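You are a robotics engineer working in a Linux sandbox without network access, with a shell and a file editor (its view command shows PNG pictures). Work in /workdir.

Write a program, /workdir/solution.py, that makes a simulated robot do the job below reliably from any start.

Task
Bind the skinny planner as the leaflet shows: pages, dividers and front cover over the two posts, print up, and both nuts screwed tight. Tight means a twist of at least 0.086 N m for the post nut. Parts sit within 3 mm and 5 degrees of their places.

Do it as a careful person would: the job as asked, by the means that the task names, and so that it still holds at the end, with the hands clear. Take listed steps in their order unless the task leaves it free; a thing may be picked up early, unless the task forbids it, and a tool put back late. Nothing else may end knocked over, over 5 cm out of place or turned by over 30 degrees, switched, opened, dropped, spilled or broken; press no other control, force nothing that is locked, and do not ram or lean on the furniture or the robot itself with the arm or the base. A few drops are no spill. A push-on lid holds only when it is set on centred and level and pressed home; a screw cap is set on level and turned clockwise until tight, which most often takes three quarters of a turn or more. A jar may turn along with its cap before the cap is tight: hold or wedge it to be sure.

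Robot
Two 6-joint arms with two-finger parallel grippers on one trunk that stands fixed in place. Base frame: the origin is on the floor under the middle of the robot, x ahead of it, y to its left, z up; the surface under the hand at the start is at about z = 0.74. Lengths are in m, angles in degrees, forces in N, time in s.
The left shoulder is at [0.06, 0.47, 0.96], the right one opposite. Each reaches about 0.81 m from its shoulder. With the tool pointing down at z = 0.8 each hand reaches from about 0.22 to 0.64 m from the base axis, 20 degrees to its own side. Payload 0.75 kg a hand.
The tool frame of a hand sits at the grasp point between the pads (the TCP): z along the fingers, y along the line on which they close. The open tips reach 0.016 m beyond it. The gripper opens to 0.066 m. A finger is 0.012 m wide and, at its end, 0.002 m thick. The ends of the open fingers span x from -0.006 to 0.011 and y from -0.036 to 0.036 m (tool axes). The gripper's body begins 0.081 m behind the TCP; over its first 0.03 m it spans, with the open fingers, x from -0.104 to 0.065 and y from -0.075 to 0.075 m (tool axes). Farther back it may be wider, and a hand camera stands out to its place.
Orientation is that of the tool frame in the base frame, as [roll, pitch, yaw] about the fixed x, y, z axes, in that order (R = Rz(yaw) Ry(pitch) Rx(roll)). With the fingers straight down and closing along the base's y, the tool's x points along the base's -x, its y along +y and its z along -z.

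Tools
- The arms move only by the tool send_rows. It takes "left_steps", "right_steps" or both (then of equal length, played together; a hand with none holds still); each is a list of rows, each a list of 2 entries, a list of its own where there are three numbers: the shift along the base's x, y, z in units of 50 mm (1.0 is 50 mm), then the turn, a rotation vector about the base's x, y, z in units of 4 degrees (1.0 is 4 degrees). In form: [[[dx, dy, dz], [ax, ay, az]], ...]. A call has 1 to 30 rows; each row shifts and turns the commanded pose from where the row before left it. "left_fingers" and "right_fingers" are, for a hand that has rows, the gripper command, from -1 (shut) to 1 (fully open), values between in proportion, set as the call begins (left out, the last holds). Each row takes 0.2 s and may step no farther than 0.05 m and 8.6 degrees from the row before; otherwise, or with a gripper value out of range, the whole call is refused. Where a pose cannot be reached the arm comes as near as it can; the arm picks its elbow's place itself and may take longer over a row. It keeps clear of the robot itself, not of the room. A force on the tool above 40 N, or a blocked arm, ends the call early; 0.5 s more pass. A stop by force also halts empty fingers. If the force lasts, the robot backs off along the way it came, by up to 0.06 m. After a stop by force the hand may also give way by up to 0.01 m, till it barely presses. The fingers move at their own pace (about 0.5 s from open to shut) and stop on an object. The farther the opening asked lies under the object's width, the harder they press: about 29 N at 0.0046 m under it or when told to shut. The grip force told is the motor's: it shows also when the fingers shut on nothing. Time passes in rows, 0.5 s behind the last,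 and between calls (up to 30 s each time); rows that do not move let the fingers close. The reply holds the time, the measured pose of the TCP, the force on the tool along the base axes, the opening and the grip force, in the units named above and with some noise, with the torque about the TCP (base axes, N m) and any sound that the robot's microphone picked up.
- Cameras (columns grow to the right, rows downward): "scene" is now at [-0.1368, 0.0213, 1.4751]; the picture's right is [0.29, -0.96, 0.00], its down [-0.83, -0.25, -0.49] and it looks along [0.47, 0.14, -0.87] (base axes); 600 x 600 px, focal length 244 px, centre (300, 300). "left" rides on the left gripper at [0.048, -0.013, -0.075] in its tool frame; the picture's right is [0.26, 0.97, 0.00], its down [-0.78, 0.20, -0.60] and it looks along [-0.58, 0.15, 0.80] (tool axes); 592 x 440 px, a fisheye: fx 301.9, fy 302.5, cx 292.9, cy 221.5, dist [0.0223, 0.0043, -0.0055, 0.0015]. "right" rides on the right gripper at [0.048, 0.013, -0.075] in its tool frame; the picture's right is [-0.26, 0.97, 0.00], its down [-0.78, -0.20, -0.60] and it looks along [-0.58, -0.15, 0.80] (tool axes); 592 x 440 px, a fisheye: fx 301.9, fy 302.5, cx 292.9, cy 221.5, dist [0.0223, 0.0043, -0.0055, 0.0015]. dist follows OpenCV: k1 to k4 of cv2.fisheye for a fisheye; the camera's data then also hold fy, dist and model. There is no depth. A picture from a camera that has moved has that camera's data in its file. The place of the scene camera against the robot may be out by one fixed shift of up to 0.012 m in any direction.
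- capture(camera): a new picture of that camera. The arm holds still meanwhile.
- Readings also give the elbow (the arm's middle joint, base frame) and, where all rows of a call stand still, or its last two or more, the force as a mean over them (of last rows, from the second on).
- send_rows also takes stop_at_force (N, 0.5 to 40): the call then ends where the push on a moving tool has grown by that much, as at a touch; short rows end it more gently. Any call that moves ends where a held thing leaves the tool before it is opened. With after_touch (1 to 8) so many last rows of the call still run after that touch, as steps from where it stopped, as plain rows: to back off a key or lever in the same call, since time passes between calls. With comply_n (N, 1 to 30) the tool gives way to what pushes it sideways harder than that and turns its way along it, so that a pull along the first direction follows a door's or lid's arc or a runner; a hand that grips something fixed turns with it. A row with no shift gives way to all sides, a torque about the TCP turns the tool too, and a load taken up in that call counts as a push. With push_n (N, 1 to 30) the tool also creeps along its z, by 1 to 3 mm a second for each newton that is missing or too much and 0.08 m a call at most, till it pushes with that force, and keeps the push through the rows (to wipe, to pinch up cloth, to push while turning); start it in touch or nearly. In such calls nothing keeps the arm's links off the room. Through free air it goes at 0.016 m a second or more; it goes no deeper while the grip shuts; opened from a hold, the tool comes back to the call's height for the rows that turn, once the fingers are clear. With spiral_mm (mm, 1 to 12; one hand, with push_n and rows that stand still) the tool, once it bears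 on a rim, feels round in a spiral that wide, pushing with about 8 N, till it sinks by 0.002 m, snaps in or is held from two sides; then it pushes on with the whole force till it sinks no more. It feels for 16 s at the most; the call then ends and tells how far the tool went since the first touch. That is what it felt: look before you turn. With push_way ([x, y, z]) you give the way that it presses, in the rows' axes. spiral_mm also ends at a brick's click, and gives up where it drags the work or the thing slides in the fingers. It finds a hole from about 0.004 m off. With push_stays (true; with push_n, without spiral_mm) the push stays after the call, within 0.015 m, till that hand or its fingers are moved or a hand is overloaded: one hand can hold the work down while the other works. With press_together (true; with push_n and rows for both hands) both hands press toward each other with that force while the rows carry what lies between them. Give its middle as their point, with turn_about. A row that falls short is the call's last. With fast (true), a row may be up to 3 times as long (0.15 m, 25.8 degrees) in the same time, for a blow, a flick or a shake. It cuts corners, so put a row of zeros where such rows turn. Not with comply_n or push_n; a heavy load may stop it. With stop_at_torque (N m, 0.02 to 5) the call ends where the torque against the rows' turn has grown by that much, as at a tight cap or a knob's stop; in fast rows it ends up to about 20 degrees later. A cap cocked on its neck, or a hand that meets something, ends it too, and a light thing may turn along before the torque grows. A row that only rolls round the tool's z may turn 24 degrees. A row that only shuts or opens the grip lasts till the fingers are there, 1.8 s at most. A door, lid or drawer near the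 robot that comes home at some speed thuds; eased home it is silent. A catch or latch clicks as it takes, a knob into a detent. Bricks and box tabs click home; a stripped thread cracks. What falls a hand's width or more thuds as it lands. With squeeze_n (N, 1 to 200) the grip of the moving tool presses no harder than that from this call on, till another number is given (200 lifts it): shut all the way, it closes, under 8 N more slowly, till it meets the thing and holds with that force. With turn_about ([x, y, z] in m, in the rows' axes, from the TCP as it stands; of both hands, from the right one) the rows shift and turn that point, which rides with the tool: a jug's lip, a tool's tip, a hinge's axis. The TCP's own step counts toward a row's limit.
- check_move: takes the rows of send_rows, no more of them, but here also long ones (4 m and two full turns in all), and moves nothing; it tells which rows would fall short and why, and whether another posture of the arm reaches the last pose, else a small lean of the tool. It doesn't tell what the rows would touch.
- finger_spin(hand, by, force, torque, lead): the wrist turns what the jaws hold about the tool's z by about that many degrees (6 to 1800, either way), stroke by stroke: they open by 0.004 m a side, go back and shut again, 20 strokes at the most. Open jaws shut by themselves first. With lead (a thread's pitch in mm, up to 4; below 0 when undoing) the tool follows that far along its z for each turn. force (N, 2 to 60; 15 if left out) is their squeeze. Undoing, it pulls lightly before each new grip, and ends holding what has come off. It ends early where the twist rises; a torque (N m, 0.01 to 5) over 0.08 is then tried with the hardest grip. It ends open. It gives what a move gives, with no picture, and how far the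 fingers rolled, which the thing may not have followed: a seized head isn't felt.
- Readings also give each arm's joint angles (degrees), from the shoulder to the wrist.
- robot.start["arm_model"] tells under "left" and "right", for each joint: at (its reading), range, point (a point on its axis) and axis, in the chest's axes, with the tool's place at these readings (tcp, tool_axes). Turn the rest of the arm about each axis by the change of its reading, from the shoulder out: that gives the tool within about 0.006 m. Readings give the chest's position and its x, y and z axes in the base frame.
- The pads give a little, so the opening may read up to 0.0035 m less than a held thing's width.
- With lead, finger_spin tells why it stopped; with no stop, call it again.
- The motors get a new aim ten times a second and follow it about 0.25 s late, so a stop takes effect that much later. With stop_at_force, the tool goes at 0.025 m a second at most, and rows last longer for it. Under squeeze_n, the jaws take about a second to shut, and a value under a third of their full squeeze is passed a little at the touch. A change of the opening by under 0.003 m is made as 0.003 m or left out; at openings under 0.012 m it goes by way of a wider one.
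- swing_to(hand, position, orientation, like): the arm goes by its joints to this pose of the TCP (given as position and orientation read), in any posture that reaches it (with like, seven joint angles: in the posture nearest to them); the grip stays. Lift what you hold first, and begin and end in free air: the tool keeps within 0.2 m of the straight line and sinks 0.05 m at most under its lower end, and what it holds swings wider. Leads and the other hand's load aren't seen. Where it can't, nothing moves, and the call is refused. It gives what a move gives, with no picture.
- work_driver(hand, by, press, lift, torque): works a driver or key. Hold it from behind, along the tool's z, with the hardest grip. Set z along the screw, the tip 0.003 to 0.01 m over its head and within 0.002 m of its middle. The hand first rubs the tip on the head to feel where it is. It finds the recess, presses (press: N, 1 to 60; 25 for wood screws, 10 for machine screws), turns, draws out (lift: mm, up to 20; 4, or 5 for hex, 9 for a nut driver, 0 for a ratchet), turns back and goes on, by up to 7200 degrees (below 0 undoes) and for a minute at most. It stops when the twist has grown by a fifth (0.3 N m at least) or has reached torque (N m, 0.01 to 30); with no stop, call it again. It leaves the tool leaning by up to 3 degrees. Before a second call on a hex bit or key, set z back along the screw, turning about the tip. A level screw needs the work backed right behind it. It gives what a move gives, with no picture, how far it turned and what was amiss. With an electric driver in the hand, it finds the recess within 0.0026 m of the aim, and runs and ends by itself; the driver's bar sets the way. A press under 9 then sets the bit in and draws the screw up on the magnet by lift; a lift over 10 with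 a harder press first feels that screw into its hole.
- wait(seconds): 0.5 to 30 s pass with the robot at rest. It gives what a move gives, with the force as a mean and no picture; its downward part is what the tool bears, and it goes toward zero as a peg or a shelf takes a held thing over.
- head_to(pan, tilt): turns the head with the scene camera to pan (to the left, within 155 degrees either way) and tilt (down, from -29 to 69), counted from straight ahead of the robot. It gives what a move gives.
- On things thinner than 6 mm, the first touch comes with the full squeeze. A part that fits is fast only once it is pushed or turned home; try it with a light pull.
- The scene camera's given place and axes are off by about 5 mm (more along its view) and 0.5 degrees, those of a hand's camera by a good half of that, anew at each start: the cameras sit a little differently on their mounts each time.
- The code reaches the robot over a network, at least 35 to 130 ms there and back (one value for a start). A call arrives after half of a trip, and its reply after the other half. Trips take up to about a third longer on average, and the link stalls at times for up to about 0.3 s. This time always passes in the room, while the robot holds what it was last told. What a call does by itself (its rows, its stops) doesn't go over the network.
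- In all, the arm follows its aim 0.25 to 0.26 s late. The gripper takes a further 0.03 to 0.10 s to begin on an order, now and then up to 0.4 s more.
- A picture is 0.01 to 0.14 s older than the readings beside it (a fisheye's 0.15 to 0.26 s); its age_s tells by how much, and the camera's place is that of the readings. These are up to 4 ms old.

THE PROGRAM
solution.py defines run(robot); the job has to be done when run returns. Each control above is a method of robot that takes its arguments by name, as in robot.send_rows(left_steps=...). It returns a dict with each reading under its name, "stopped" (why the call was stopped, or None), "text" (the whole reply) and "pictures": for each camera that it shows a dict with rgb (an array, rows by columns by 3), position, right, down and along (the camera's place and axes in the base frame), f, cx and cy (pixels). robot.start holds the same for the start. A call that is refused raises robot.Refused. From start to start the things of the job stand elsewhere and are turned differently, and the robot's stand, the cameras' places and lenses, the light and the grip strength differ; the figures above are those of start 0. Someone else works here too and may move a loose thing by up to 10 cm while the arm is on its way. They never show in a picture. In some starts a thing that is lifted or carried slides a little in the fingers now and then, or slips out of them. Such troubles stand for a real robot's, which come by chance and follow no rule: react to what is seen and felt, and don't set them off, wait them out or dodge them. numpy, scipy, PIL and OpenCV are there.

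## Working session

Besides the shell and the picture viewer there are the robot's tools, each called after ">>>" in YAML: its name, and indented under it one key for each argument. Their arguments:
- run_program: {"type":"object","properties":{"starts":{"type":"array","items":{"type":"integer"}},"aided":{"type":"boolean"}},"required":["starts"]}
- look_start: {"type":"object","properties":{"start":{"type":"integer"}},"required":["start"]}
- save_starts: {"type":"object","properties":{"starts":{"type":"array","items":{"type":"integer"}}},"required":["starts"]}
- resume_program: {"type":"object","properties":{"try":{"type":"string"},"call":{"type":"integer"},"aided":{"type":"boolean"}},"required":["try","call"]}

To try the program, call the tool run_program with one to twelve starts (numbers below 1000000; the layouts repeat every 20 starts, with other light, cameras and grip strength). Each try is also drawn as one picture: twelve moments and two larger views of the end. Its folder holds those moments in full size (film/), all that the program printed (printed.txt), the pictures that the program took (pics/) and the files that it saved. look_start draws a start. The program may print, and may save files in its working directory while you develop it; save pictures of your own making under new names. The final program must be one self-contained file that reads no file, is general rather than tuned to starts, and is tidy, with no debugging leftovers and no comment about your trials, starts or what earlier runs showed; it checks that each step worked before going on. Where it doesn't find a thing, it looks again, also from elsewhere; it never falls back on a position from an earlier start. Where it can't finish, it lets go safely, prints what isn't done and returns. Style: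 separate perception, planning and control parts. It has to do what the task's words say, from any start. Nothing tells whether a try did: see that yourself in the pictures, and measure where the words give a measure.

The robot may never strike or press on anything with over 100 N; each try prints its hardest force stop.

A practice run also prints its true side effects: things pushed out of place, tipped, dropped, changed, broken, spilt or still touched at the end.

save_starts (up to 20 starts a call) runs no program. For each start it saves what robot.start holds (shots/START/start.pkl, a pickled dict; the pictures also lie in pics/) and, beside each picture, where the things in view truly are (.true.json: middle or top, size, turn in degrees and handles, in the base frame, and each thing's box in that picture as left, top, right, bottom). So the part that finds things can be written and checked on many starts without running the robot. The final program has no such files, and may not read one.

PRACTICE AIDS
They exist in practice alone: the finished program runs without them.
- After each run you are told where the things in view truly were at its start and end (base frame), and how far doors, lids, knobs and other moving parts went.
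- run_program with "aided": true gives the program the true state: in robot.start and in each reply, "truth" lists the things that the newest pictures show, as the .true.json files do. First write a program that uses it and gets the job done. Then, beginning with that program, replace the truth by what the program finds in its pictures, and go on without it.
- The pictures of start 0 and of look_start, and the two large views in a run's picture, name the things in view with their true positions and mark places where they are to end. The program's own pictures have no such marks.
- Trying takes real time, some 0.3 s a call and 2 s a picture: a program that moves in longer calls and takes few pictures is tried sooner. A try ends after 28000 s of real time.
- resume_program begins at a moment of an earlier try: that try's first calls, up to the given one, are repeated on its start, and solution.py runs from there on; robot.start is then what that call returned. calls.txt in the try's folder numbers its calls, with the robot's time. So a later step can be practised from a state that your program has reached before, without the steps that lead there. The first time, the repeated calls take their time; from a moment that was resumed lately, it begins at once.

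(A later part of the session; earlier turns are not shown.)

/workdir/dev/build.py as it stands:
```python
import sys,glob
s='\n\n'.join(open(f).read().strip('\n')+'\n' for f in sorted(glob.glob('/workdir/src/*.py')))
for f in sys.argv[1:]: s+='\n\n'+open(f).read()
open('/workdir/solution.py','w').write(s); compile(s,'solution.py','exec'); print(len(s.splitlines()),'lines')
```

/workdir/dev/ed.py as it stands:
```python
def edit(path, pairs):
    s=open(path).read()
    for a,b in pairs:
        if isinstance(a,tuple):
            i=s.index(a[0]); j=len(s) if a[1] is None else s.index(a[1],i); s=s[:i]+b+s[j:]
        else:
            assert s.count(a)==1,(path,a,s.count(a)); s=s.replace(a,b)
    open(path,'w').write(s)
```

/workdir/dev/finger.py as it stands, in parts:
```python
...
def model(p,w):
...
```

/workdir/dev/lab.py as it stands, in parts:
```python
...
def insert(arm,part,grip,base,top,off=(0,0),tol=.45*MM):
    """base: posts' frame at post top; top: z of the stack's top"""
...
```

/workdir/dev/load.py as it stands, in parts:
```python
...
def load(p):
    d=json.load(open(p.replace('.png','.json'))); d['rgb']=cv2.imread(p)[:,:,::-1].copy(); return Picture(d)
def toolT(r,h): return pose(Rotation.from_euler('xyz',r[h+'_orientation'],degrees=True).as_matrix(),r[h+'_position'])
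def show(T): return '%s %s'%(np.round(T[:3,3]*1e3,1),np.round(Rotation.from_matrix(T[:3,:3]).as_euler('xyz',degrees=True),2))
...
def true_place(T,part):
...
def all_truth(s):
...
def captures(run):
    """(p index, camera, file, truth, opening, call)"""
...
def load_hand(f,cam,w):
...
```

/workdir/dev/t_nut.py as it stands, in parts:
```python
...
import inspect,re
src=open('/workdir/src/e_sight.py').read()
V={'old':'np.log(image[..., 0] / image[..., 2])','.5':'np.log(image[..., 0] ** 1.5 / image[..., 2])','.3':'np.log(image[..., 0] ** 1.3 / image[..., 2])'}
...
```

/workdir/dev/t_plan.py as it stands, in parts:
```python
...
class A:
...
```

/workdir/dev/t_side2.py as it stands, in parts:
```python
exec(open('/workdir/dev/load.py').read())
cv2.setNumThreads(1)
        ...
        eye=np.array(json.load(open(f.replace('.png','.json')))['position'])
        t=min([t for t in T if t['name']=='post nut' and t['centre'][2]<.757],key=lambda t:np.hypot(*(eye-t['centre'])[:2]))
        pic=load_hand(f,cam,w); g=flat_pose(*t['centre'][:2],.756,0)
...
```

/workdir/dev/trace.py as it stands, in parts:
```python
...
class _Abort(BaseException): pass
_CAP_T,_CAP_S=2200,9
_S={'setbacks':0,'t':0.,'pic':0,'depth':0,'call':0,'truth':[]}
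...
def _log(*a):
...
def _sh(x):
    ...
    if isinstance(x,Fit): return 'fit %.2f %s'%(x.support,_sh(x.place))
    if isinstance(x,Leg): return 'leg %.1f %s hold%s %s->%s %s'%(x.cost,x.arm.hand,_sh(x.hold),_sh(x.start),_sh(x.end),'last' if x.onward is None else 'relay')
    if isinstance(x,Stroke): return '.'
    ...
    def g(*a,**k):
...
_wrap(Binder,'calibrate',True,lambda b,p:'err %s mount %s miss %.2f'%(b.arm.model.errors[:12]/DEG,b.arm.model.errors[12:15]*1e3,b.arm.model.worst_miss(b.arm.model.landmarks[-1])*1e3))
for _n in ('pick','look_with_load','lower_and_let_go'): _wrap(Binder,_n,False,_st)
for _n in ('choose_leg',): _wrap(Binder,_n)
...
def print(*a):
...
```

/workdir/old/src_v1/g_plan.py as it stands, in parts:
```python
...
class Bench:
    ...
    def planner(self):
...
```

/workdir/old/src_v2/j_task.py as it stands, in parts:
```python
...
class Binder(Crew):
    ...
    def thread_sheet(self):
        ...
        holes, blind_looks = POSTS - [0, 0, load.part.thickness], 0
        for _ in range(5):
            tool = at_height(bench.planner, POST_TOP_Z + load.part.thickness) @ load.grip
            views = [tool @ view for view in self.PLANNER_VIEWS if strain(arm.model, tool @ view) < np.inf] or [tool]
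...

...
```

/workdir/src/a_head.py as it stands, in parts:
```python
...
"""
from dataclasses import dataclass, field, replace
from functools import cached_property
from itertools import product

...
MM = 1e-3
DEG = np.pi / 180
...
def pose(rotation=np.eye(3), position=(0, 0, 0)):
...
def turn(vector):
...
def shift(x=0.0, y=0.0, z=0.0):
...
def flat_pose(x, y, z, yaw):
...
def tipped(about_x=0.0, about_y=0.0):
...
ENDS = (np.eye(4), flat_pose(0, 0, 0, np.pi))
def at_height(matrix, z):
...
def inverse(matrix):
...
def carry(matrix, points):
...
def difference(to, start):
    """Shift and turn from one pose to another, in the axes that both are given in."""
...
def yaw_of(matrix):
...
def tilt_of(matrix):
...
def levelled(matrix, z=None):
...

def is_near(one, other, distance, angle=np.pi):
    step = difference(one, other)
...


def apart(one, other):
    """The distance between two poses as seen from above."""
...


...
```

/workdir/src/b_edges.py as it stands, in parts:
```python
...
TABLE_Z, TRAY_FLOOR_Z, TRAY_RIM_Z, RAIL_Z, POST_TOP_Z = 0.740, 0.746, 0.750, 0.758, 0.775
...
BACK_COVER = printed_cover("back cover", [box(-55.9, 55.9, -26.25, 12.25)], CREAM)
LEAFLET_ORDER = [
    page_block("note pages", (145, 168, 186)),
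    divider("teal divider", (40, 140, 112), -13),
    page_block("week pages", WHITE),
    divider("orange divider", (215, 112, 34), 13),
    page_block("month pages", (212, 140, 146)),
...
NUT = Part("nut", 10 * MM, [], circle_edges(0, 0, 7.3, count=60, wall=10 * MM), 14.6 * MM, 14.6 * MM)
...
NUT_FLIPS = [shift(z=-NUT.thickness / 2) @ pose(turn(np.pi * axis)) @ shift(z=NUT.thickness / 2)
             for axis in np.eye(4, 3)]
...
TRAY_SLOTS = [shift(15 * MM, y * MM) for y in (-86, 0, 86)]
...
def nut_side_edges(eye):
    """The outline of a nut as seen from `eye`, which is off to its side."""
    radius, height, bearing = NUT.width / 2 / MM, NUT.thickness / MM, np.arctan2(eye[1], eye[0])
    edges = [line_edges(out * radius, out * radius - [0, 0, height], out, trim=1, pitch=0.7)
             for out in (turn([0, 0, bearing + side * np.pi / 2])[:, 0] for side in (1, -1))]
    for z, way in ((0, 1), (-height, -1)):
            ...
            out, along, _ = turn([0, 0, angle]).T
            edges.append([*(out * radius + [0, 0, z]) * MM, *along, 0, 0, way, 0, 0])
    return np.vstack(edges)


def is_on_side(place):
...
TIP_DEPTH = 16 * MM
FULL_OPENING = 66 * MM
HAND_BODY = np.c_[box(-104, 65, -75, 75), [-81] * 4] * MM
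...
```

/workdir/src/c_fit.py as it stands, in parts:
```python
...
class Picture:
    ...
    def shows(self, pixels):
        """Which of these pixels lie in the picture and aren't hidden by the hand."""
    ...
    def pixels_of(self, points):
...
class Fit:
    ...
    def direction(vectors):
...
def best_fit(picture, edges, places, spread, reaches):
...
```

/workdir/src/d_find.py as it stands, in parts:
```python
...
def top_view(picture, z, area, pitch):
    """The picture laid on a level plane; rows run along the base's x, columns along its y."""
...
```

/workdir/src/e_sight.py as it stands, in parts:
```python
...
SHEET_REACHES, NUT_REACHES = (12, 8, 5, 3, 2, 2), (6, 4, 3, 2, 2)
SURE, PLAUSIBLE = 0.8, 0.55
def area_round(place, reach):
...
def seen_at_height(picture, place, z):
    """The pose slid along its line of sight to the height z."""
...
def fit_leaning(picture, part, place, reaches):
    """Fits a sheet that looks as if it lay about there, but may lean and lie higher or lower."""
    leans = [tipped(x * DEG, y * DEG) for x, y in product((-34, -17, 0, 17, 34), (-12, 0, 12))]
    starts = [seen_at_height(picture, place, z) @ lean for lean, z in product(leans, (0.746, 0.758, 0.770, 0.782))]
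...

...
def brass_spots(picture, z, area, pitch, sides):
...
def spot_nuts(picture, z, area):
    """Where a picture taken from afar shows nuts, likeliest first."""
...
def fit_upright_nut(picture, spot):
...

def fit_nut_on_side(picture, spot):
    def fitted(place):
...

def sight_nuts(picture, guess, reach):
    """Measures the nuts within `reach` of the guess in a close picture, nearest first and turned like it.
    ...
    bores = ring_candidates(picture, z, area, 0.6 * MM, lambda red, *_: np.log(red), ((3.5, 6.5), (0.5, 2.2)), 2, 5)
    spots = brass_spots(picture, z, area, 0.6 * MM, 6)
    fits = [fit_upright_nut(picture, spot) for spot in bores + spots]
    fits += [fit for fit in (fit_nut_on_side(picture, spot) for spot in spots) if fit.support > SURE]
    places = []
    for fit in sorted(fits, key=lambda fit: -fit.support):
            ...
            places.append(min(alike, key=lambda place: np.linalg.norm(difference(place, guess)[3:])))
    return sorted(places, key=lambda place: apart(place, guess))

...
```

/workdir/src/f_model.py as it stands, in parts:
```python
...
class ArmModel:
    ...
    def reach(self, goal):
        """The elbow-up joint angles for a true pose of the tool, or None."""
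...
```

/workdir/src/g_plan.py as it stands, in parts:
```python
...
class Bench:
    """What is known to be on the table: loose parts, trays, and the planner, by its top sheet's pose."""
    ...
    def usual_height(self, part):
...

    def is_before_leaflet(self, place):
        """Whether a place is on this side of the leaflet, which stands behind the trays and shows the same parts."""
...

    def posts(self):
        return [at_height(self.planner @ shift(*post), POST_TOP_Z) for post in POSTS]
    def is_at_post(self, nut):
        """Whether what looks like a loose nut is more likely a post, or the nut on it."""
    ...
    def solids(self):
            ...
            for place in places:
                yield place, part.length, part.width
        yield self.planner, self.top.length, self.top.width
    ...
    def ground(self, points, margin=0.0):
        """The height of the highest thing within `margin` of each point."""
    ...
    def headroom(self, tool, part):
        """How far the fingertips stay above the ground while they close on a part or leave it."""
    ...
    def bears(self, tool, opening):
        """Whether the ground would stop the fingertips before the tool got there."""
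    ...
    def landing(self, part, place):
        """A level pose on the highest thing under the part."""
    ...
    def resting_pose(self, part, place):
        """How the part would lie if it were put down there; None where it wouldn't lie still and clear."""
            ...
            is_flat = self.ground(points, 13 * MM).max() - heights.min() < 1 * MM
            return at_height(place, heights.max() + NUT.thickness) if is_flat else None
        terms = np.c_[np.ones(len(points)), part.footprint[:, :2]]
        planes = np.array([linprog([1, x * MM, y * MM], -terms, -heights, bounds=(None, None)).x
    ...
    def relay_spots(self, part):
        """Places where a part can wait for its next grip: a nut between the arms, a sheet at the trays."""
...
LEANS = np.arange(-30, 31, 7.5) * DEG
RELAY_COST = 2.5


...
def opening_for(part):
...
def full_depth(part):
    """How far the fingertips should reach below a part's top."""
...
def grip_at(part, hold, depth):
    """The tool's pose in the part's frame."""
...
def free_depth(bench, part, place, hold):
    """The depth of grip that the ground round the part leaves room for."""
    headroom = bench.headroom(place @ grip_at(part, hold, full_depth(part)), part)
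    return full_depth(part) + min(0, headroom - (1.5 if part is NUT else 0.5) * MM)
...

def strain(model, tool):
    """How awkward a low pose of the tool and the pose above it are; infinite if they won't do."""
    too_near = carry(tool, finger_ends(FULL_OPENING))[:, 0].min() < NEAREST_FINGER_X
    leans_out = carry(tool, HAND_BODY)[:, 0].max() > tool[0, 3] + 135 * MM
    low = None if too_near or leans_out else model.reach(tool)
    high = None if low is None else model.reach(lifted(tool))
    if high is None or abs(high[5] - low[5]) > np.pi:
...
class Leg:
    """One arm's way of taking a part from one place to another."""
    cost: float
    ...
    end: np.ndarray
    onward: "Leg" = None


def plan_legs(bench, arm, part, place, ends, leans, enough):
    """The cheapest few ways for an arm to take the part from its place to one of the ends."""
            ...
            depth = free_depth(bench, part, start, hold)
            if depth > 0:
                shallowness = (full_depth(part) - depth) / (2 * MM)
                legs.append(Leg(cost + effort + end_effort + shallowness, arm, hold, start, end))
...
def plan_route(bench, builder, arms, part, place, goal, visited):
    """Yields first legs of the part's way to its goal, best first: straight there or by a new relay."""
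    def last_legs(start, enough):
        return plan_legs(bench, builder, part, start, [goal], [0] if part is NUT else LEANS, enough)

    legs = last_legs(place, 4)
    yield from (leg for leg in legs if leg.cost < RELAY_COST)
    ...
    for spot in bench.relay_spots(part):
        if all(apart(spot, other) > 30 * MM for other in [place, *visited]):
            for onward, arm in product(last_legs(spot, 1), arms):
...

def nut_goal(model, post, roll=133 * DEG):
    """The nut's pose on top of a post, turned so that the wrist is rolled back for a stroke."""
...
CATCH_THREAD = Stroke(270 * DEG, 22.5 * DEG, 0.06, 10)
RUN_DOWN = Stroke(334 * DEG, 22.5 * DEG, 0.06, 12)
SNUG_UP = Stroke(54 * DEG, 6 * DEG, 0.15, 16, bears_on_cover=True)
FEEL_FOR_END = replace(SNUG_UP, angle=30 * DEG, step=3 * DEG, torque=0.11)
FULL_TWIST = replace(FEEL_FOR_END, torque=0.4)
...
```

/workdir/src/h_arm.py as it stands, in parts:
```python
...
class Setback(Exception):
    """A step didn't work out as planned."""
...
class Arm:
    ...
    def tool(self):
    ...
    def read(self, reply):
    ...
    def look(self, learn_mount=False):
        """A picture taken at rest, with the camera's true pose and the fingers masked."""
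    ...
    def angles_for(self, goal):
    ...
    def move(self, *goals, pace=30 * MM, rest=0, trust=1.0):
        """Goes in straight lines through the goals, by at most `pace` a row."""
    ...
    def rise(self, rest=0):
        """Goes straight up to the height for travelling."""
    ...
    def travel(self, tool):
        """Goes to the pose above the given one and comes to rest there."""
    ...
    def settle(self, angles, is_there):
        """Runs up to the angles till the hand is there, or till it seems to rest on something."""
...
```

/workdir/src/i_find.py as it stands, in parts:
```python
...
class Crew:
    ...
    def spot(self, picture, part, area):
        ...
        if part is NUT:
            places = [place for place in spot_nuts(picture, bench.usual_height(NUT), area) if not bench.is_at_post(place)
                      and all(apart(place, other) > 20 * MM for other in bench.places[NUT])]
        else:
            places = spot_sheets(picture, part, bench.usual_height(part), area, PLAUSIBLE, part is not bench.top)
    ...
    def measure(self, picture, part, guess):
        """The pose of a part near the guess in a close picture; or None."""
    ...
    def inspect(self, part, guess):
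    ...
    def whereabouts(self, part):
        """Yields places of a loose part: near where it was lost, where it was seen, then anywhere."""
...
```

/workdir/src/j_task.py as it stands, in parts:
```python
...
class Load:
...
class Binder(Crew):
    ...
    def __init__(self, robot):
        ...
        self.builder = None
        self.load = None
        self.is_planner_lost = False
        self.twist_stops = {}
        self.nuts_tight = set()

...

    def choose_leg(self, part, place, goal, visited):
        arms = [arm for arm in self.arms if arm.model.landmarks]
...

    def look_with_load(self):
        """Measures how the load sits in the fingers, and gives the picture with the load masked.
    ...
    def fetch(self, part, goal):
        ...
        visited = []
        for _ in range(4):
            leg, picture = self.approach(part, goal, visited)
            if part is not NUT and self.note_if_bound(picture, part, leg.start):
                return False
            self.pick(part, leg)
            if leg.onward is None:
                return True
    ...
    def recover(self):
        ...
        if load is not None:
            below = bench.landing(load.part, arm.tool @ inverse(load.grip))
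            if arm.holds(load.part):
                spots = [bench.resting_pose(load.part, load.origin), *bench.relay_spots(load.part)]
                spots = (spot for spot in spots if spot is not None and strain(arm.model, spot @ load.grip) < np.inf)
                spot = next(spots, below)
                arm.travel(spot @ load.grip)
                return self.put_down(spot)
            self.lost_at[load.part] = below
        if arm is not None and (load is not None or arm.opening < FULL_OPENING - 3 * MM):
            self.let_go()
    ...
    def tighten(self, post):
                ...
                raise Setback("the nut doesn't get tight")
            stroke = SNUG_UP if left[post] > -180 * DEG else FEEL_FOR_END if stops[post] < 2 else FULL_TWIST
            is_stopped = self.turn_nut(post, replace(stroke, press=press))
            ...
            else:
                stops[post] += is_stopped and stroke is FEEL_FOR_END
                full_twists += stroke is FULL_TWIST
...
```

View /workdir/m.png

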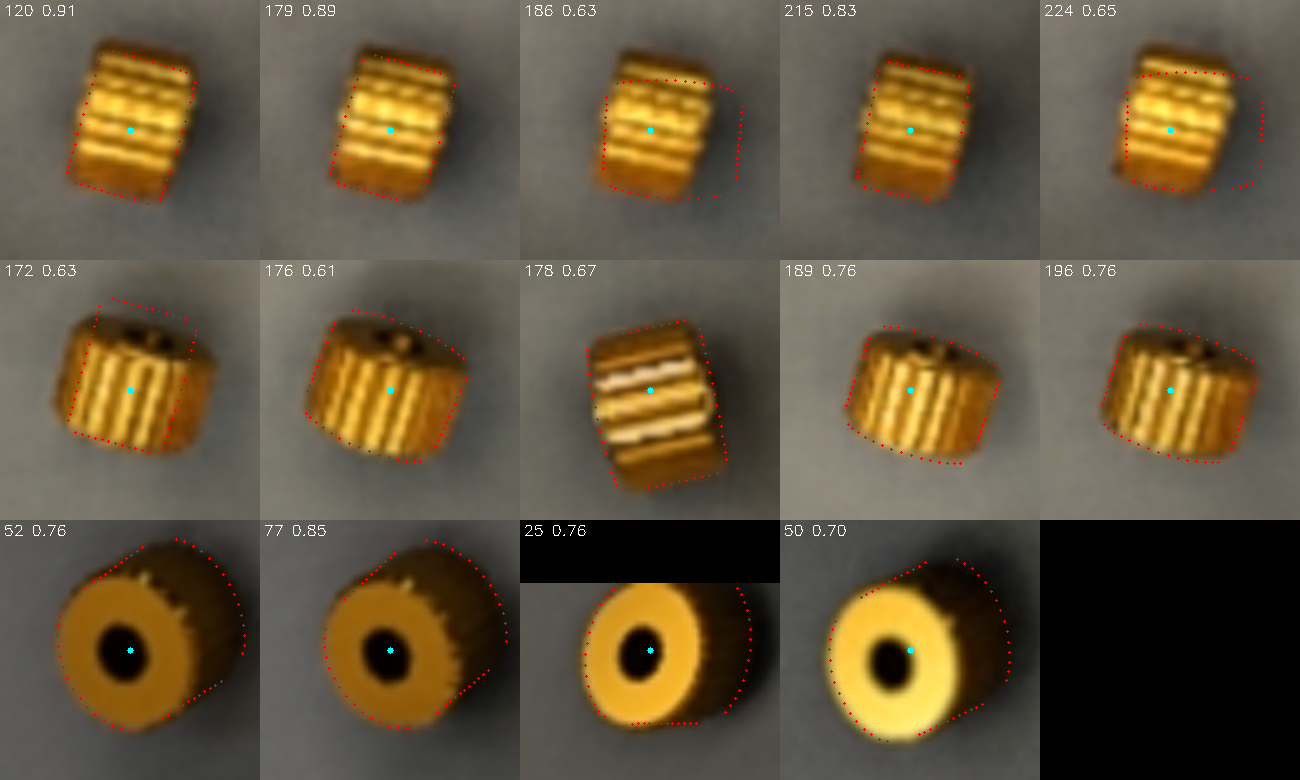

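```bash
cd /workdir && python - <<'EOF'
exec(open('dev/ed.py').read())
edit('src/e_sight.py',[
(("def fit_nut_on_side(", "def sight_nuts("), '''def stripes_at(picture, spot):
    """How plainly the picture shows parallel stripes round a spot, from 0 to 1, and their direction."""
    image, _ = top_view(picture, spot[2, 3], area_round(spot, 4.1 * MM), 0.25 * MM)
    slope_x, slope_y = np.gradient(np.log(np.maximum(image[..., 0], 0) + 10))
    doubled = ((slope_x + 1j * slope_y) ** 2) / np.sqrt(slope_x ** 2 + slope_y ** 2 + 1e-6)
    return abs(doubled.sum()) / (np.abs(doubled).sum() + 1e-6), np.angle(-doubled.sum()) / 2


def fit_nuts_on_side(picture, spots):
    """Yields fits of nuts that lie on their sides at the spots, which shows by their knurls."""
    for spot in spots:
        plainness, yaw = stripes_at(picture, spot)
        if plainness > 0.55:
            middle = seen_at_height(picture, spot, spot[2, 3] - 3 * MM) @ flat_pose(0, 0, 0, yaw)
            place = middle @ tipped(0, np.pi / 2) @ shift(z=NUT.thickness / 2)
            edges = nut_side_edges(carry(inverse(place), picture.pose[:3, 3]))
            starts = [place @ shift(0, y * MM, z * MM) for y, z in product((0, -1, 1, -2, 2), (0, -1, 1))]
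            yield best_fit(picture, edges, starts, [2 * MM] * 3 + [2 * DEG, 1e-3, 1e-4], NUT_REACHES[1:])


'''),
("    fits += [fit for fit in (fit_nut_on_side(picture, spot) for spot in spots) if fit.support > SURE]\n","    fits += fit_nuts_on_side(picture, spots)\n"),
])
EOF
cat > dev/t_side.py <<'EOF'
"""t_side.py RUN... : supports of the upright and the lying fit at true nuts"""
exec(open('/workdir/dev/load.py').read())
cv2.setNumThreads(1)
for run in sys.argv[1:]:
    C=captures(run); out=[]; seen=0
    for (p,cam,f,T,w,i),nx in zip(C,C[1:]):
        if cam=='scene' or w<.06 or nx[5]==i+1: continue
        pic=None
        d=json.load(open(f.replace('.png','.json'))); eye=np.array(d['position'])
        for t in [t for t in T if t['name']=='post nut' and t['centre'][2]<.757]:
            if eye[2]>1 or np.hypot(*(eye-t['centre'])[:2])>.11: continue
            if t['tilt']<45 and seen>7: continue
            pic=pic or load_hand(f,cam,w); g=flat_pose(*t['centre'][:2],.756 if t['centre'][2]>.749 else .75,0)
            if not pic.shows(pic.pixels_of(carry(g,[[[0,0,0],[.015,0,0],[-.015,0,0],[0,.015,0],[0,-.015,0]]]))).all(): continue
            seen+=t['tilt']<45
            S=brass_spots(pic,g[2,3],area_round(g,.125),.6*MM,6); near=[s for s in S if apart(s,g)<.035]
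            if not near: continue
            u=fit_upright_nut(pic,near[0]); c,yaw=stripes_at(pic,near[0]); l=list(fit_nuts_on_side(pic,near[:1]))
            other=max([f.support for f in fit_nuts_on_side(pic,[s for s in S if apart(s,g)>.035])] or [0])
            out.append('p%d:%s%.2f c%.2f(o%.2f)'%(p,'SIDE' if t['tilt']>45 else '',u.support,c,other)+(' %.2f ax%.0f/%.0f z%.0f;'%(l[0].support,yaw/DEG%180,np.degrees(np.arctan2(l[0].place[1,2],l[0].place[0,2]))%180,l[0].place[2,3]*1e3) if l else ''))
    print(run,' '.join(out))
EOF
python dev/t_side.py 018_start205 018_start217 023_start200 023_start411 023_start413 023_start404
```

```text
018_start205 p105:0.28 c0.43(o0.44) p118:0.86 c0.05(o0.00) p120:SIDE0.26 c0.76(o0.44) 0.63 ax95/95 z752; p122:0.66 c0.13(o0.61) p124:0.25 c0.44(o0.56) p127:0.82 c0.03(o0.39) p129:0.32 c0.35(o0.44) p134:0.88 c0.03(o0.52) p135:0.66 c0.14(o0.52) p179:SIDE0.28 c0.79(o0.00) 0.78 ax94/94 z752; p186:SIDE0.41 c0.73(o0.42) 0.76 ax94/94 z754; p215:SIDE0.33 c0.75(o0.00) 0.70 ax93/93 z754; p224:SIDE0.32 c0.81(o0.00) 0.67 ax94/94 z752;
018_start217 p131:0.87 c0.02(o0.48) p156:0.99 c0.06(o0.59) p172:SIDE0.45 c0.57(o0.38) 0.65 ax151/151 z752; p176:SIDE0.55 c0.44(o0.37) p178:SIDE0.33 c0.77(o0.56) 0.76 ax149/149 z754; p189:SIDE0.43 c0.57(o0.39) 0.80 ax149/149 z753; p196:SIDE0.47 c0.54(o0.30)
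023_start200 p50:0.38 c0.11(o0.63) p85:0.76 c0.01(o0.41) p144:0.78 c0.04(o0.42)
023_start411 p52:0.93 c0.02(o0.00) p77:0.84 c0.00(o0.41) p80:1.00 c0.05(o0.54) p87:0.74 c0.03(o0.24) p138:1.00 c0.02(o0.46) p142:0.92 c0.06(o0.46)
023_start413 p25:0.85 c0.04(o0.43) p88:0.89 c0.05(o0.59) p98:0.92 c0.04(o0.33) p157:0.93 c0.04(o0.61) p161:0.83 c0.02(o0.46) p163:0.88 c0.03(o0.48)
023_start404 p79:0.88 c0.04(o0.52) p145:0.80 c0.07(o0.52) p148:0.99 c0.09(o0.61)
```

```bash
cd /workdir && python - <<'EOF'
exec(open('dev/ed.py').read())
edit('src/e_sight.py',[
("area_round(spot, 4.1 * MM)","area_round(spot, 3.1 * MM)"),
("plainness > 0.55","plainness > 0.4"),
(("    spots = brass_spots(picture, z, area, 0.6 * MM, 6)", "    return sorted(places, key=lambda place: apart(place, guess))"), '''    upright = [fit_upright_nut(picture, spot) for spot in bores + brass_spots(picture, z, area, 0.6 * MM, 6)]
    on_side = fit_nuts_on_side(picture, brass_spots(picture, z, area, 0.6 * MM, 2))
    places = []
    for fit in [*on_side, *sorted(upright, key=lambda fit: -fit.support)]:
        if fit.support > PLAUSIBLE and all(apart(fit.place, other) > 12 * MM for other in places):
            flipped = min((fit.place @ flip for flip in NUT_FLIPS), key=lambda place: -np.trace(place.T @ guess))
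            places.append(flipped if is_on_side(flipped) else flat_pose(*fit.place[:3, 3], yaw_of(guess)))
'''),
("key=lambda place: -np.trace(place.T @ guess))","key=lambda place: turn_between(place, guess))"),
])
edit('src/a_head.py',[
(("def is_near(","def apart("),'''def turn_between(one, other):
    return np.linalg.norm(difference(one, other)[3:])


def is_near(one, other, distance, angle=np.pi):
    return np.linalg.norm((one - other)[:3, 3]) < distance and turn_between(one, other) <= angle


'''),
])
s=open('dev/t_side.py').read()
s=s.replace("S=brass_spots(pic,g[2,3],area_round(g,.125),.6*MM,6)","S=brass_spots(pic,g[2,3],area_round(g,.125),.6*MM,2)").replace("if not near: continue","if not near: out.append('p%d:nospot'%p+'SIDE'*(t['tilt']>45)); continue")
open('dev/t_side.py','w').write(s)
EOF
python dev/t_side.py 018_start205 018_start217 023_start200 023_start411 023_start413 023_start404
```

```text
018_start205 p105:0.33 c0.75(o0.33) 0.35 ax58/58 z753; p118:0.86 c0.04(o0.00) p120:SIDE0.29 c0.82(o0.00) 0.63 ax95/95 z752; p122:0.66 c0.07(o0.41) p124:0.71 c0.09(o0.56) p127:0.82 c0.03(o0.00) p129:0.32 c0.78(o0.41) 0.31 ax69/69 z753; p134:0.89 c0.09(o0.00) p135:0.66 c0.15(o0.48) p179:SIDE0.28 c0.81(o0.00) 0.81 ax94/94 z752; p186:SIDE0.42 c0.80(o0.00) 0.61 ax95/95 z752; p215:SIDE0.34 c0.79(o0.00) 0.70 ax94/94 z753; p224:SIDE0.26 c0.85(o0.00) 0.54 ax95/94 z753;
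018_start217 p131:0.86 c0.01(o0.00) p156:0.99 c0.04(o0.63) p172:SIDE0.46 c0.82(o0.00) 0.67 ax149/149 z753; p176:SIDE0.55 c0.59(o0.29) 0.57 ax151/150 z753; p178:SIDE0.36 c0.89(o0.54) 0.74 ax150/149 z754; p189:SIDE0.45 c0.68(o0.00) 0.85 ax150/149 z753; p196:SIDE0.45 c0.69(o0.31) 0.80 ax149/149 z753;
023_start200 p50:0.50 c0.15(o0.56) p85:0.75 c0.02(o0.00) p144:0.78 c0.06(o0.00)
023_start411 p52:0.95 c0.16(o0.48) p77:0.84 c0.14(o0.43) p80:1.00 c0.04(o0.00) p87:0.74 c0.07(o0.00) p138:1.00 c0.04(o0.48) p142:0.92 c0.07(o0.00)
023_start413 p25:0.85 c0.12(o0.00) p88:0.89 c0.13(o0.56) p98:0.92 c0.02(o0.00) p157:0.93 c0.04(o0.00) p161:0.83 c0.02(o0.48) p163:0.88 c0.01(o0.39)
023_start404 p45:nospot p75:nospot p79:0.88 c0.06(o0.00) p145:0.80 c0.06(o0.00) p148:0.99 c0.07(o0.39)
```

```bash
cd /workdir && python - <<'EOF'
exec(open('dev/ed.py').read())
edit('src/e_sight.py',[
('''which shows by their knurls."""
''','''which shows by their knurls."""
    red, _, blue = np.moveaxis(np.maximum(picture.image, 0) + 10, -1, 0)
    brass = copy(picture)
    brass.image = np.dstack([100 * np.clip(np.log(red / blue), 0.4, 0.9)] * 3)
'''),
("yield best_fit(picture, edges, starts, [2 * MM]","yield best_fit(brass, edges, starts, [2 * MM]"),
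])
edit('src/a_head.py',[("from dataclasses","from copy import copy\nfrom dataclasses")])
edit('src/b_edges.py',[("out, trim=1, pitch=0.7)\n             for out","out, 1, trim=1, pitch=0.7)\n             for out"),("*along, 0, 0, way, 0, 0])","*along, 0, 0, way, 1, 0])")])
EOF
python dev/t_side.py 018_start205 018_start217 023_start200 023_start411 023_start413 023_start404
```

```text
018_start205 p105:0.33 c0.75(o0.30) 0.30 ax58/58 z753; p118:0.86 c0.04(o0.00) p120:SIDE0.29 c0.82(o0.00) 0.67 ax95/94 z754; p122:0.66 c0.07(o0.30) p124:0.71 c0.09(o0.20) p127:0.82 c0.03(o0.00) p129:0.32 c0.78(o0.24) 0.31 ax69/68 z753; p134:0.89 c0.09(o0.00) p135:0.66 c0.15(o0.24) p179:SIDE0.28 c0.81(o0.00) 0.85 ax94/93 z754; p186:SIDE0.42 c0.80(o0.00) 0.67 ax95/94 z754; p215:SIDE0.34 c0.79(o0.00) 0.67 ax94/93 z754; p224:SIDE0.26 c0.85(o0.00) 0.70 ax95/95 z754;
018_start217 p131:0.86 c0.01(o0.00) p156:0.99 c0.04(o0.26) p172:SIDE0.46 c0.82(o0.00) 0.69 ax149/149 z752; p176:SIDE0.55 c0.59(o0.20) 0.72 ax151/150 z752; p178:SIDE0.36 c0.89(o0.28) 0.89 ax150/150 z754; p189:SIDE0.45 c0.68(o0.00) 0.72 ax150/150 z754; p196:SIDE0.45 c0.69(o0.28) 0.69 ax149/149 z752;
023_start200 p50:0.50 c0.15(o0.28) p85:0.75 c0.02(o0.00) p144:0.78 c0.06(o0.00)
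023_start411 p52:0.95 c0.16(o0.41) p77:0.84 c0.14(o0.22) p80:1.00 c0.04(o0.00) p87:0.74 c0.07(o0.00) p138:1.00 c0.04(o0.34) p142:0.92 c0.07(o0.00)
023_start413 p25:0.85 c0.12(o0.00) p88:0.89 c0.13(o0.46) p98:0.92 c0.02(o0.00) p157:0.93 c0.04(o0.00) p161:0.83 c0.02(o0.31) p163:0.88 c0.01(o0.35)
023_start404 p45:nospot p75:nospot p79:0.88 c0.06(o0.00) p145:0.80 c0.06(o0.00) p148:0.99 c0.07(o0.39)
```

```bash
cd /workdir && python - <<'EOF'
exec(open('dev/ed.py').read())
edit('src/e_sight.py',[("product((-34, -17, 0, 17, 34), (-12, 0, 12))","product(range(-45, 46, 15), (-12, 0, 12))")])
edit('src/g_plan.py',[
(("    def is_before_leaflet(","    def posts("),'''    def room_before_leaflet(self, x):
        """How far x is on this side of the leaflet, which stands behind the trays."""
        return np.mean([tray[0, 3] for tray in self.trays] or [0.39]) + 0.17 - x

    def is_before_leaflet(self, place):
        """Whether a place can be a part's, and not that of its picture on the leaflet."""
        return self.room_before_leaflet(place[0, 3]) > 0

'''),
("                yield place, part.length, part.width","                yield levelled(place) if part is NUT else place, part.length, part.width"),
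(("    headroom = bench.headroom(place @ grip_at(part, hold, full_depth(part)), part)","def strain("),'''    tool = place @ grip_at(part, hold, full_depth(part))
    lack = (1.5 if part is NUT else 0.5) * MM - bench.headroom(tool, part)
    return full_depth(part) - max(0, lack) / -tool[2, 2]


def holds(part, leans):
    """The ways to hold a part, each with its cost: upright and by the middle is best."""
    if part is NUT:
        return [(abs(lean) / (10 * DEG), tipped(0, lean) @ shift(1.5 * MM)) for lean in leans]
    return [(abs(lean) / (10 * DEG) + abs(slide) / 10, shift(slide * MM) @ end @ tipped(0, lean))
            for lean, slide, end in product(leans, (0, -20, 20, -36, 36), ENDS)]


def stances(part, place):
    """The poses that a part at this place may be taken to have: a nut is round and has two like ends."""
    if part is not NUT:
        return [place]
    if is_on_side(place):
        return [place @ flip for flip in NUT_FLIPS]
    return [flat_pose(*place[:3, 3], yaw) for yaw in BEARINGS]


'''),
("RELAY_COST = 2.5\n","BEARINGS = np.arange(0, 360, 30) * DEG\nRELAY_COST = 2.5\n"),
("""    leans_out = carry(tool, HAND_BODY)[:, 0].max() > tool[0, 3] + 135 * MM
    low = None if too_near or leans_out else model.reach(tool)
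""","""    body = carry(tool, HAND_BODY)
    leans_too_far = body[:, 0].max() > tool[0, 3] + 135 * MM or body[:, 2].min() < min(tool[2, 3], RAIL_Z)
    low = None if too_near or leans_too_far else model.reach(tool)
"""),
('''    """One arm's way of taking a part from one place to another."""''','''    """One arm's way of taking a part from one place to another, or of dragging it there."""'''),
('''    onward: "Leg" = None
''','''    onward: "Leg" = None
    is_drag: bool = False
'''),
('''    """Yields first legs of the part's way to its goal, best first: straight there or by a new relay."""
''','''    """Yields first legs of the part's way to its goal, best first: straight there or by a new relay.

    A nut that lies on its side is taken at a slant and let go so nearly upright that it tips onto its end.
    """
'''),
(("        if all(apart(spot, other) > 30 * MM for other in [place, *visited]):","def nut_goal("),'''        ends, leans, avoided = stances(part, spot), LEANS, [place, *visited]
        if is_on_side(place):
            ends = [end @ shift(z=3 * MM) @ tipped(0, lean * DEG) for end, lean in product(ends, (-30, 30))]
            leans, avoided = (-60 * DEG, 60 * DEG), []
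        if all(apart(spot, other) > 30 * MM for other in avoided):
            for onward, arm in product(last_legs(spot, 1), arms):
                for leg in plan_legs(bench, arm, part, place, ends, leans, 3 if part is NUT else 1):
                    legs.append(replace(leg, cost=leg.cost + RELAY_COST + onward.cost, onward=onward))
    yield from sorted(legs, key=lambda leg: leg.cost)


def plan_drags(bench, arms, part, place):
    """Yields ways to draw a sheet downhill and onto open ground, with the fingertips on its lower half."""
    def obstruction(end):
        points, downhill = carry(end, part.footprint), (end - place)[:2, 3] @ place[:2, 2]
        overshoot = max(0, -bench.room_before_leaflet(points[:, 0].max()))
        return bench.ground(points, 10 * MM).mean() + overshoot - downhill / 2

    end = min((shift(*turn([0, 0, yaw])[:, 0] * 45 * MM) @ place for yaw in BEARINGS), key=obstruction)
    spot = shift(y=np.clip(-50 * place[2, 1], -14, 14) * MM)
    legs = []
    for arm, yaw in product(arms, BEARINGS):
        hold = spot @ pose(place[:3, :3].T @ turn([0, 0, yaw])) @ shift(3 * MM)
        cost = sum(strain(arm.model, stop @ grip_at(part, hold, 0)) for stop in (place, end))
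        legs += [Leg(cost, arm, hold, place, end, is_drag=True)] if cost < np.inf else []
    yield from sorted(legs, key=lambda leg: leg.cost)


'''),
])
edit('src/a_head.py',[("from itertools import product","from itertools import chain, product")])
edit('src/i_find.py',[
("+ NUT.thickness\n                return seen","+ (NUT.width / 2 if is_on_side(place) else NUT.thickness)\n                return seen"),
("""            places = [place for place in spot_nuts(picture, bench.usual_height(NUT), area) if not bench.is_at_post(place)
                      and all(apart(place, other) > 20 * MM for other in bench.places[NUT])]
""","""            places = [place for place in spot_nuts(picture, bench.usual_height(NUT), area)
                      if not bench.is_at_post(place) and all(apart(place, nut) > 20 * MM for nut in bench.places[NUT])]
"""),
])
edit('src/j_task.py',[
("        self.load = None\n        self.is_planner_lost = False\n        self.twist_stops","        self.load = None\n        self.failed_picks = 0\n        self.is_planner_lost = False\n        self.twist_stops"),
(("    def choose_leg(","    def look_with_load("),'''    def choose_leg(self, part, place, goal, visited, is_measured):
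        """The best leg that is allowed. A sheet that can't be taken as it lies is dragged."""
        arms = [arm for arm in self.arms if arm.model.landmarks]
        routes = plan_route(self.bench, self.builder, arms, part, place, goal, visited)
        drags = plan_drags(self.bench, arms, part, place) if is_measured and part is not NUT else []
        legs = chain(drags, routes) if self.failed_picks > 2 else chain(routes, drags)
        return next((leg for leg in legs if self.is_allowed(part, leg)), None)

    def approach(self, part, goal, visited):
        """Brings a hand above the part, ready for the next leg of its way; gives that leg and the picture."""
        for place in self.whereabouts(part):
            for is_measured in (False, True, True, True):
                leg = self.choose_leg(part, place, goal, visited, is_measured or self.failed_picks > 2)
                if leg is None:
                    place = None if is_measured else self.inspect(part, place)
                else:
                    leg.arm.travel(leg.start @ grip_at(part, leg.hold, full_depth(part)))
                    picture = leg.arm.look()
                    place = self.measure(picture, part, leg.start)
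                    if place is not None and is_near(place, leg.start, 10 * MM, 5 * DEG):
                        leg.start = place
                        return leg, picture
                if place is None:
                    break
        raise Setback(f"the {part.name} can't be found or reached")

    def pick(self, part, leg):
        """Takes the part. Where the ground leaves little room, the fingertips come down on it."""
        arm, bench, place = self.arm, self.bench, leg.start
        depth = free_depth(bench, part, place, leg.hold)
        grip, deeper = (grip_at(part, leg.hold, depth + more) for more in (0, 2 * MM))
        touches = depth < 4 * MM and bench.bears(place @ deeper, opening_for(part))
        grip = deeper if touches else grip
        goal, up = place @ grip, (levelled(place) if part is NUT else place)[:3, 2]
        bench.places[part].insert(0, place)
        self.failed_picks += 1
        arm.grip(opening_for(part))
        arm.move(shift(*27 * MM * up) @ goal, pace=8 * MM, rest=1, trust=0.7)
        arm.move(shift(*14 * MM * up) @ goal, pace=4 * MM, rest=1, trust=0.5)
        if part is NUT or (depth < 4 * MM and not touches):
            arm.settle(arm.angles_for(goal), lambda: is_near(arm.tool, goal, 1.3 * MM))
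        else:
            arm.move(goal, pace=3 * MM, rest=1, trust=0.0)
        if abs((arm.tool - goal)[2, 3]) > 4.5 * MM or apart(arm.tool, goal) > (4 if part is NUT else 8) * MM:
            raise Setback(f"the fingers didn't get down round the {part.name}")
        grip[[0, 2], 3] = (inverse(place) @ arm.tool)[[0, 2], 3]
        arm.grip(0, squeeze_n=self.FULL_SQUEEZE if part is NUT else self.SHEET_SQUEEZE)
        if not arm.holds(part):
            raise Setback(f"the fingers didn't close on the {part.name}")
        self.load, self.failed_picks = Load(part, grip, bench.places[part].pop(0)), 0
        arm.rise()

    def drag(self, part, leg):
        """Draws a sheet along with the shut fingers pressed lightly on its face."""
        arm, grip = self.arm, grip_at(part, leg.hold, part.thickness / 2)
        start, end = leg.start @ grip, leg.end @ grip
        flat_z = self.bench.ground(end[None, :3, 3])[0] + part.thickness
        end = at_height(end, flat_z + TIP_DEPTH - 3 * MM)
        self.failed_picks = 0
        arm.grip(0)
        arm.move(shift(z=16 * MM) @ start, pace=8 * MM, rest=1, trust=0.7)
        arm.move(start, pose(end[:3, :3], (0.6 * start + 0.4 * end)[:2, 3].tolist() + [end[2, 3]]), end,
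                 pace=2 * MM, rest=1, trust=0.0)
        self.bench.places[part].insert(0, levelled(leg.end, flat_z))
        arm.rise()
        arm.grip(FULL_OPENING)

'''),
("""        for _ in range(4):
            leg, picture = self.approach""","""        for _ in range(5):
            leg, picture = self.approach"""),
("""            self.pick(part, leg)
            if leg.onward""","""            if leg.is_drag:
                self.drag(part, leg)
                continue
            self.pick(part, leg)
            if leg.onward"""),
(("            below = bench.landing(","        if arm is not None and (load"),'''            if arm.holds(load.part):
                spots = [bench.resting_pose(load.part, load.origin), *bench.relay_spots(load.part)]
                spots = (spot for spot in spots if spot is not None and strain(arm.model, spot @ load.grip) < np.inf)
                spot = next(spots, load.origin)
                arm.travel(spot @ load.grip)
                return self.put_down(spot)
            self.lost_at[load.part] = bench.landing(load.part, arm.tool @ inverse(load.grip))
'''),
("stroke = SNUG_UP if left[post] > -180 * DEG else FEEL_FOR_END if stops[post] < 2 else FULL_TWIST","stroke = SNUG_UP if left[post] > -210 * DEG else FEEL_FOR_END if stops[post] < 2 else FULL_TWIST"),
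("stops[post] += is_stopped and stroke is FEEL_FOR_END","stops[post] += is_stopped and stroke is FEEL_FOR_END and counted < -310 * DEG"),
])
edit('src/j_task.py',[("""        arm.move(start, pose(end[:3, :3], (0.6 * start + 0.4 * end)[:2, 3].tolist() + [end[2, 3]]), end,
                 pace=2 * MM, rest=1, trust=0.0)
""","""        arm.move(start, shift(*0.6 * (start - end)[:2, 3]) @ end, end, pace=2 * MM, rest=1, trust=0.0)
""")])
EOF
python dev/build.py; python dev/lint.py; cat dev/t_plan.py
```

```text
2185 lines
undefined []
unused ['run']
attrs? []
long []
exec(open('/workdir/dev/load.py').read())
import time
class A:
    def __init__(s,st,h):
        s.hand=h; chest=pose(nearest_rotation(np.array(st["chest axes"]).T), st["chest position"]); s.chain=Chain(st['arm_model'][h],chest); s.model=ArmModel(s.chain,np.eye(4))
for s in map(int,sys.argv[1:]):
    st=start(s); T=all_truth(s); L,R=A(st,'left'),A(st,'right'); b=Bench()
    for p in LEAFLET_ORDER: b.places[p]=[true_place(T,p)]
    b.planner=true_place(T,BACK_COVER)
    b.trays=[at_height(b.places[p][0]@inverse(TRAY_SLOTS[1]),.75) for p in (LEAFLET_ORDER[0],LEAFLET_ORDER[5])]
    b.places[NUT]=sorted([flat_pose(*t['centre'][:2],.756,0) for t in T if 'nut' in t['name']],key=lambda p:-p[1,3])
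    o='%2d'%s; t=time.time()
    for k,p in enumerate(LEAFLET_ORDER+[NUT,NUT]):
        P=b.places[p].pop(0); goal=at_height(b.planner,POST_TOP_Z+p.thickness) if p is not NUT else nut_goal(L.model,b.posts()[k-6])
        o+=' |'
        for _ in range(3):
            leg=next(plan_route(b,L,[L,R],p,P,goal,[]),None)
            if leg is None: o+=' NONE'; break
            lean=np.degrees(np.arctan2(leg.hold[0,2],leg.hold[2,2]))
            o+=' %s%.1f'%(leg.arm.hand[0],leg.cost)+('/%d'%round(lean) if abs(lean)>1 else '')+('F' if leg.hold[1,1]<0 else '')+('s' if abs(leg.hold[0,3])>.01 else '')
            if leg.onward is None: break
            P=leg.end; l=inverse(min(b.trays,key=lambda t:apart(t,P)))@P; o+='@%d,%d,%d'%(round(l[0,3]*1e3),round(l[1,3]*1e3),round(yaw_of(l)/DEG) if p is not NUT else 0)
        if p is not NUT: b.bind(p,goal)
    print(o,'%.0fs'%(time.time()-t),flush=True)
```

```bash
cd /workdir && python - <<'EOF'
exec(open('dev/ed.py').read())
edit('src/g_plan.py',[("body[:, 2].min() < min(tool[2, 3], RAIL_Z)","body[:, 2].min() < RAIL_Z")])
edit('src/a_head.py',[("from copy import copy","from collections import Counter\nfrom copy import copy")])
edit('src/j_task.py',[
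("        self.load = None\n        self.failed_picks = 0\n","        self.load = None\n        self.failed_picks = Counter()\n"),
(("    def choose_leg(","        return next((leg for"),'''    def choose_leg(self, part, place, goal, visited, is_measured):
        """The best leg that is allowed. A sheet that can't be taken as it lies is dragged."""
        arms = [arm for arm in self.arms if arm.model.landmarks]
        legs = plan_route(self.bench, self.builder, arms, part, place, goal, visited)
        if part is not NUT:
            drags = plan_drags(self.bench, arms, part, place)
            legs = chain(drags, legs) if self.failed_picks[part] > 2 else chain(legs, drags) if is_measured else legs
'''),
("visited, is_measured or self.failed_picks > 2)","visited, is_measured)"),
("self.failed_picks += 1","self.failed_picks[part] += 1"),
("self.load, self.failed_picks = Load","self.load, self.failed_picks[part] = Load"),
("        self.failed_picks = 0\n        arm.grip(0)","        self.failed_picks[part] = 0\n        arm.grip(0)"),
])
edit('dev/trace.py',[("for _n in ('pick','look_with_load'","for _n in ('pick','drag','look_with_load'"),
("'last' if x.onward is None else 'relay')","'DRAG' if x.is_drag else 'last' if x.onward is None else 'relay')"),
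("_CAP_T,_CAP_S=2200,9","_CAP_T,_CAP_S=2800,12")])
EOF
cat > dev/x13.py <<'EOF'
# rescue experiment: sheets let go beside the posts, nuts laid on their sides
_CAP_T=1900; _CAP_S=12
_X={'lay':False,'done':set()}
_ts=Binder.thread_sheet
def _thread(b):
    part=b.load.part; k=LEAFLET_ORDER.index(part); V=int(abs(b.robot.start['left_position'][0])*1e4)%2
    if part in _X['done'] or k==0 and V: return _ts(b)
    _X['done'].add(part)
    y,yaw=[(30,0),(32,5),(6,0),(30,-20)][k]
    place=at_height(b.bench.planner@flat_pose(0,y*MM,0,yaw*DEG),POST_TOP_Z+part.thickness+9*MM)
    b.arm.travel(place@b.load.grip); b.look_with_load(); b.arm.move(place@b.load.grip,pace=5*MM,rest=2)
    b.arm.grip(FULL_OPENING); _log('MODE let go beside posts',y,yaw)
    raise Setback('dev drop')
Binder.thread_sheet=_thread
_cl=Binder.choose_leg
def _choose(b,part,place,goal,visited,m):
    if part is NUT and _X['lay']:
        spots=[place] if _X['lay']==1 else b.bench.relay_spots(NUT)[3:9]
        legs=[l for arm in b.arms if arm.model.landmarks for spot in spots for l in plan_legs(b.bench,arm,NUT,place,[e@shift(z=1.5*MM)@tipped(0,s*66*DEG) for e in stances(NUT,spot) for s in (1,-1)],(30*DEG,-30*DEG),3)]
        leg=next((l for l in sorted(legs,key=lambda l:l.cost) if b.is_allowed(NUT,l)),None)
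        if leg is not None:
            leg.onward=replace(leg); _log('MODE lay',_sh(leg)); return leg
    return _cl(b,part,place,goal,visited,m)
Binder.choose_leg=_choose
_pd=Binder.put_down
def _put(b,place):
    _pd(b,place)
    if _X['lay'] and tilt_of(place)>1: _X['lay']=False; b.lost_at[NUT]=levelled(b.bench.places[NUT].pop(0))
Binder.put_down=_put
def _fit(b,post):
    b.find_planner_if_lost(); home=b.bench.posts()[post]
    if post not in _X['done']: _X['done'].add(post); _X['lay']=post+1
    b.fetch(NUT,nut_goal(b.builder.model,home)); b.set_nut(post); b.turn_nut(post,CATCH_THREAD)
    for _ in range(3):
        _S['all']=True; b.has_nut(post); b.face_nut(post,RUN_DOWN); b.turn_nut(post,RUN_DOWN,home)
    _S['all']=True; b.has_nut(post); _S['all']=False
Binder.fit_nut=_fit
def _work(b):
    b.persist(b.meet_planner)
    for p in LEAFLET_ORDER: b.persist(b.meet_sheet,p)
    for p in LEAFLET_ORDER[:4]:
        if not b.persist(b.bind_sheet,p): return
    for post in (0,1): b.persist(b.fit_nut,post)
Binder.work=_work
EOF
python dev/build.py dev/trace.py dev/x13.py; cat > dev/t_resc.py <<'EOF'
src=open('/workdir/dev/t_plan.py').read(); exec(src[:src.index('for s in map')])
for s in map(int,sys.argv[1:]):
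    st=start(s); T=all_truth(s); L,R=A(st,'left'),A(st,'right'); b=Bench()
    for p in LEAFLET_ORDER: b.places[p]=[true_place(T,p)]
    b.planner=true_place(T,BACK_COVER)
    b.trays=[at_height(b.places[p][0]@inverse(TRAY_SLOTS[1]),.75) for p in (LEAFLET_ORDER[0],LEAFLET_ORDER[5])]
    N=sorted([flat_pose(*t['centre'][:2],.756,0) for t in T if 'nut' in t['name']],key=lambda p:-p[1,3])
    p=LEAFLET_ORDER[1]; b.places[p]=[]; P=at_height(b.planner@shift(0,42*MM),.7603)@tipped(-40*DEG)
    t=time.time(); leg=next(plan_route(b,L,[L,R],p,P,at_height(b.planner,.778),[]),None); t1=time.time()-t
    d=next(plan_drags(b,[L,R],p,P),None)
    o='%d route %s %.0fs'%(s,leg and leg.cost,t1)+(' drag %s %.1f way %s tip %s'%(d.arm.hand,d.cost,(inverse(b.planner)@d.end-inverse(b.planner)@P)[:2,3]*1e3,carry(inverse(b.planner)@P@grip_at(p,d.hold,1.5*MM),[3*MM,0,TIP_DEPTH])*1e3) if d else ' NO DRAG')
    for p in LEAFLET_ORDER: b.places[p]=[]
    for n in N+[at_height(b.planner@shift(0,70*MM),.75)]:
        o+=' |'
        for yaw in (0,45,90,135):
            P=at_height(flat_pose(*n[:3,3],yaw*DEG),n[2,3]-2.7*MM)@tipped(0,np.pi/2)@shift(z=5*MM); t=time.time()
            leg=next(plan_route(b,L,[L,R],NUT,P,nut_goal(L.model,b.posts()[0]),[]),None)
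            o+=' NONE' if leg is None else ' %s%.1f d%.1f'%(leg.arm.hand[0],leg.cost,free_depth(b,NUT,leg.start,leg.hold)*1e3)
    print(o,'%.0fs'%(time.time()-t),flush=True)
EOF
python dev/t_resc.py 1 & python dev/t_resc.py 17; wait
```

```text
2350 lines
1 route None 8s drag left 0.0 way [25.81 36.86] tip [ 0.   51.76  7.15] | l8.8 d8.0 l8.8 d8.0 l8.8 d8.0 l8.8 d8.0 | r8.9 d8.0 r9.0 d7.8 r8.9 d8.0 r8.9 d8.0 | l8.9 d8.0 l8.9 d8.0 l8.9 d8.0 l9.5 d7.8 1s
17 route 4.816009094473869 22s drag left 0.0 way [ 8.59 44.17] tip [-0.   51.76  7.15] | l8.9 d8.0 l8.9 d8.0 l8.9 d8.0 l8.9 d8.0 | r8.8 d8.0 NONE r8.8 d8.0 r8.8 d8.0 | l8.9 d8.0 r9.0 d7.8 r9.0 d8.0 l12.3 d7.8 1s
```

```bash
cd /workdir && python - <<'EOF'
exec(open('dev/ed.py').read())
edit('src/g_plan.py',[("""            if depth > 0:
""","""            open_tip_drop = (opening_for(part) - part.width) / 2 * abs(start[2, 1])
            if depth > open_tip_drop:
""")])
EOF
python dev/t_resc.py 17 & python dev/t_plan.py 17 19; wait; python dev/build.py dev/trace.py dev/x13.py
```

```text
17 route None 26s drag left 0.0 way [ 8.59 44.17] tip [-0.   51.76  7.15] | l8.9 d8.0 l8.9 d8.0 l8.9 d8.0 l8.9 d8.0 | r8.8 d8.0 NONE r8.8 d8.0 r8.8 d8.0 | l8.9 d8.0 r9.0 d7.8 r9.0 d8.0 l12.3 d7.8 1s
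17 | l2.8@-73,-86,0 l0.3F | r3.4@-72,86,0 l0.8F | l0.3F | r4.1@-72,86,180 l1.3/7F | l2.0/-7F | r3.8@-72,86,0 l1.1/-7F | l0.3 | r2.8@-82,171,0 l0.2 58s
19 | l0.2 | r3.0@-72,86,180 l0.2F | l0.2 | l2.1/-15F | l0.3 | r3.0@-72,86,180 l0.2F | l0.3 | r2.7@-74,102,0 l0.2 36s
2351 lines
```

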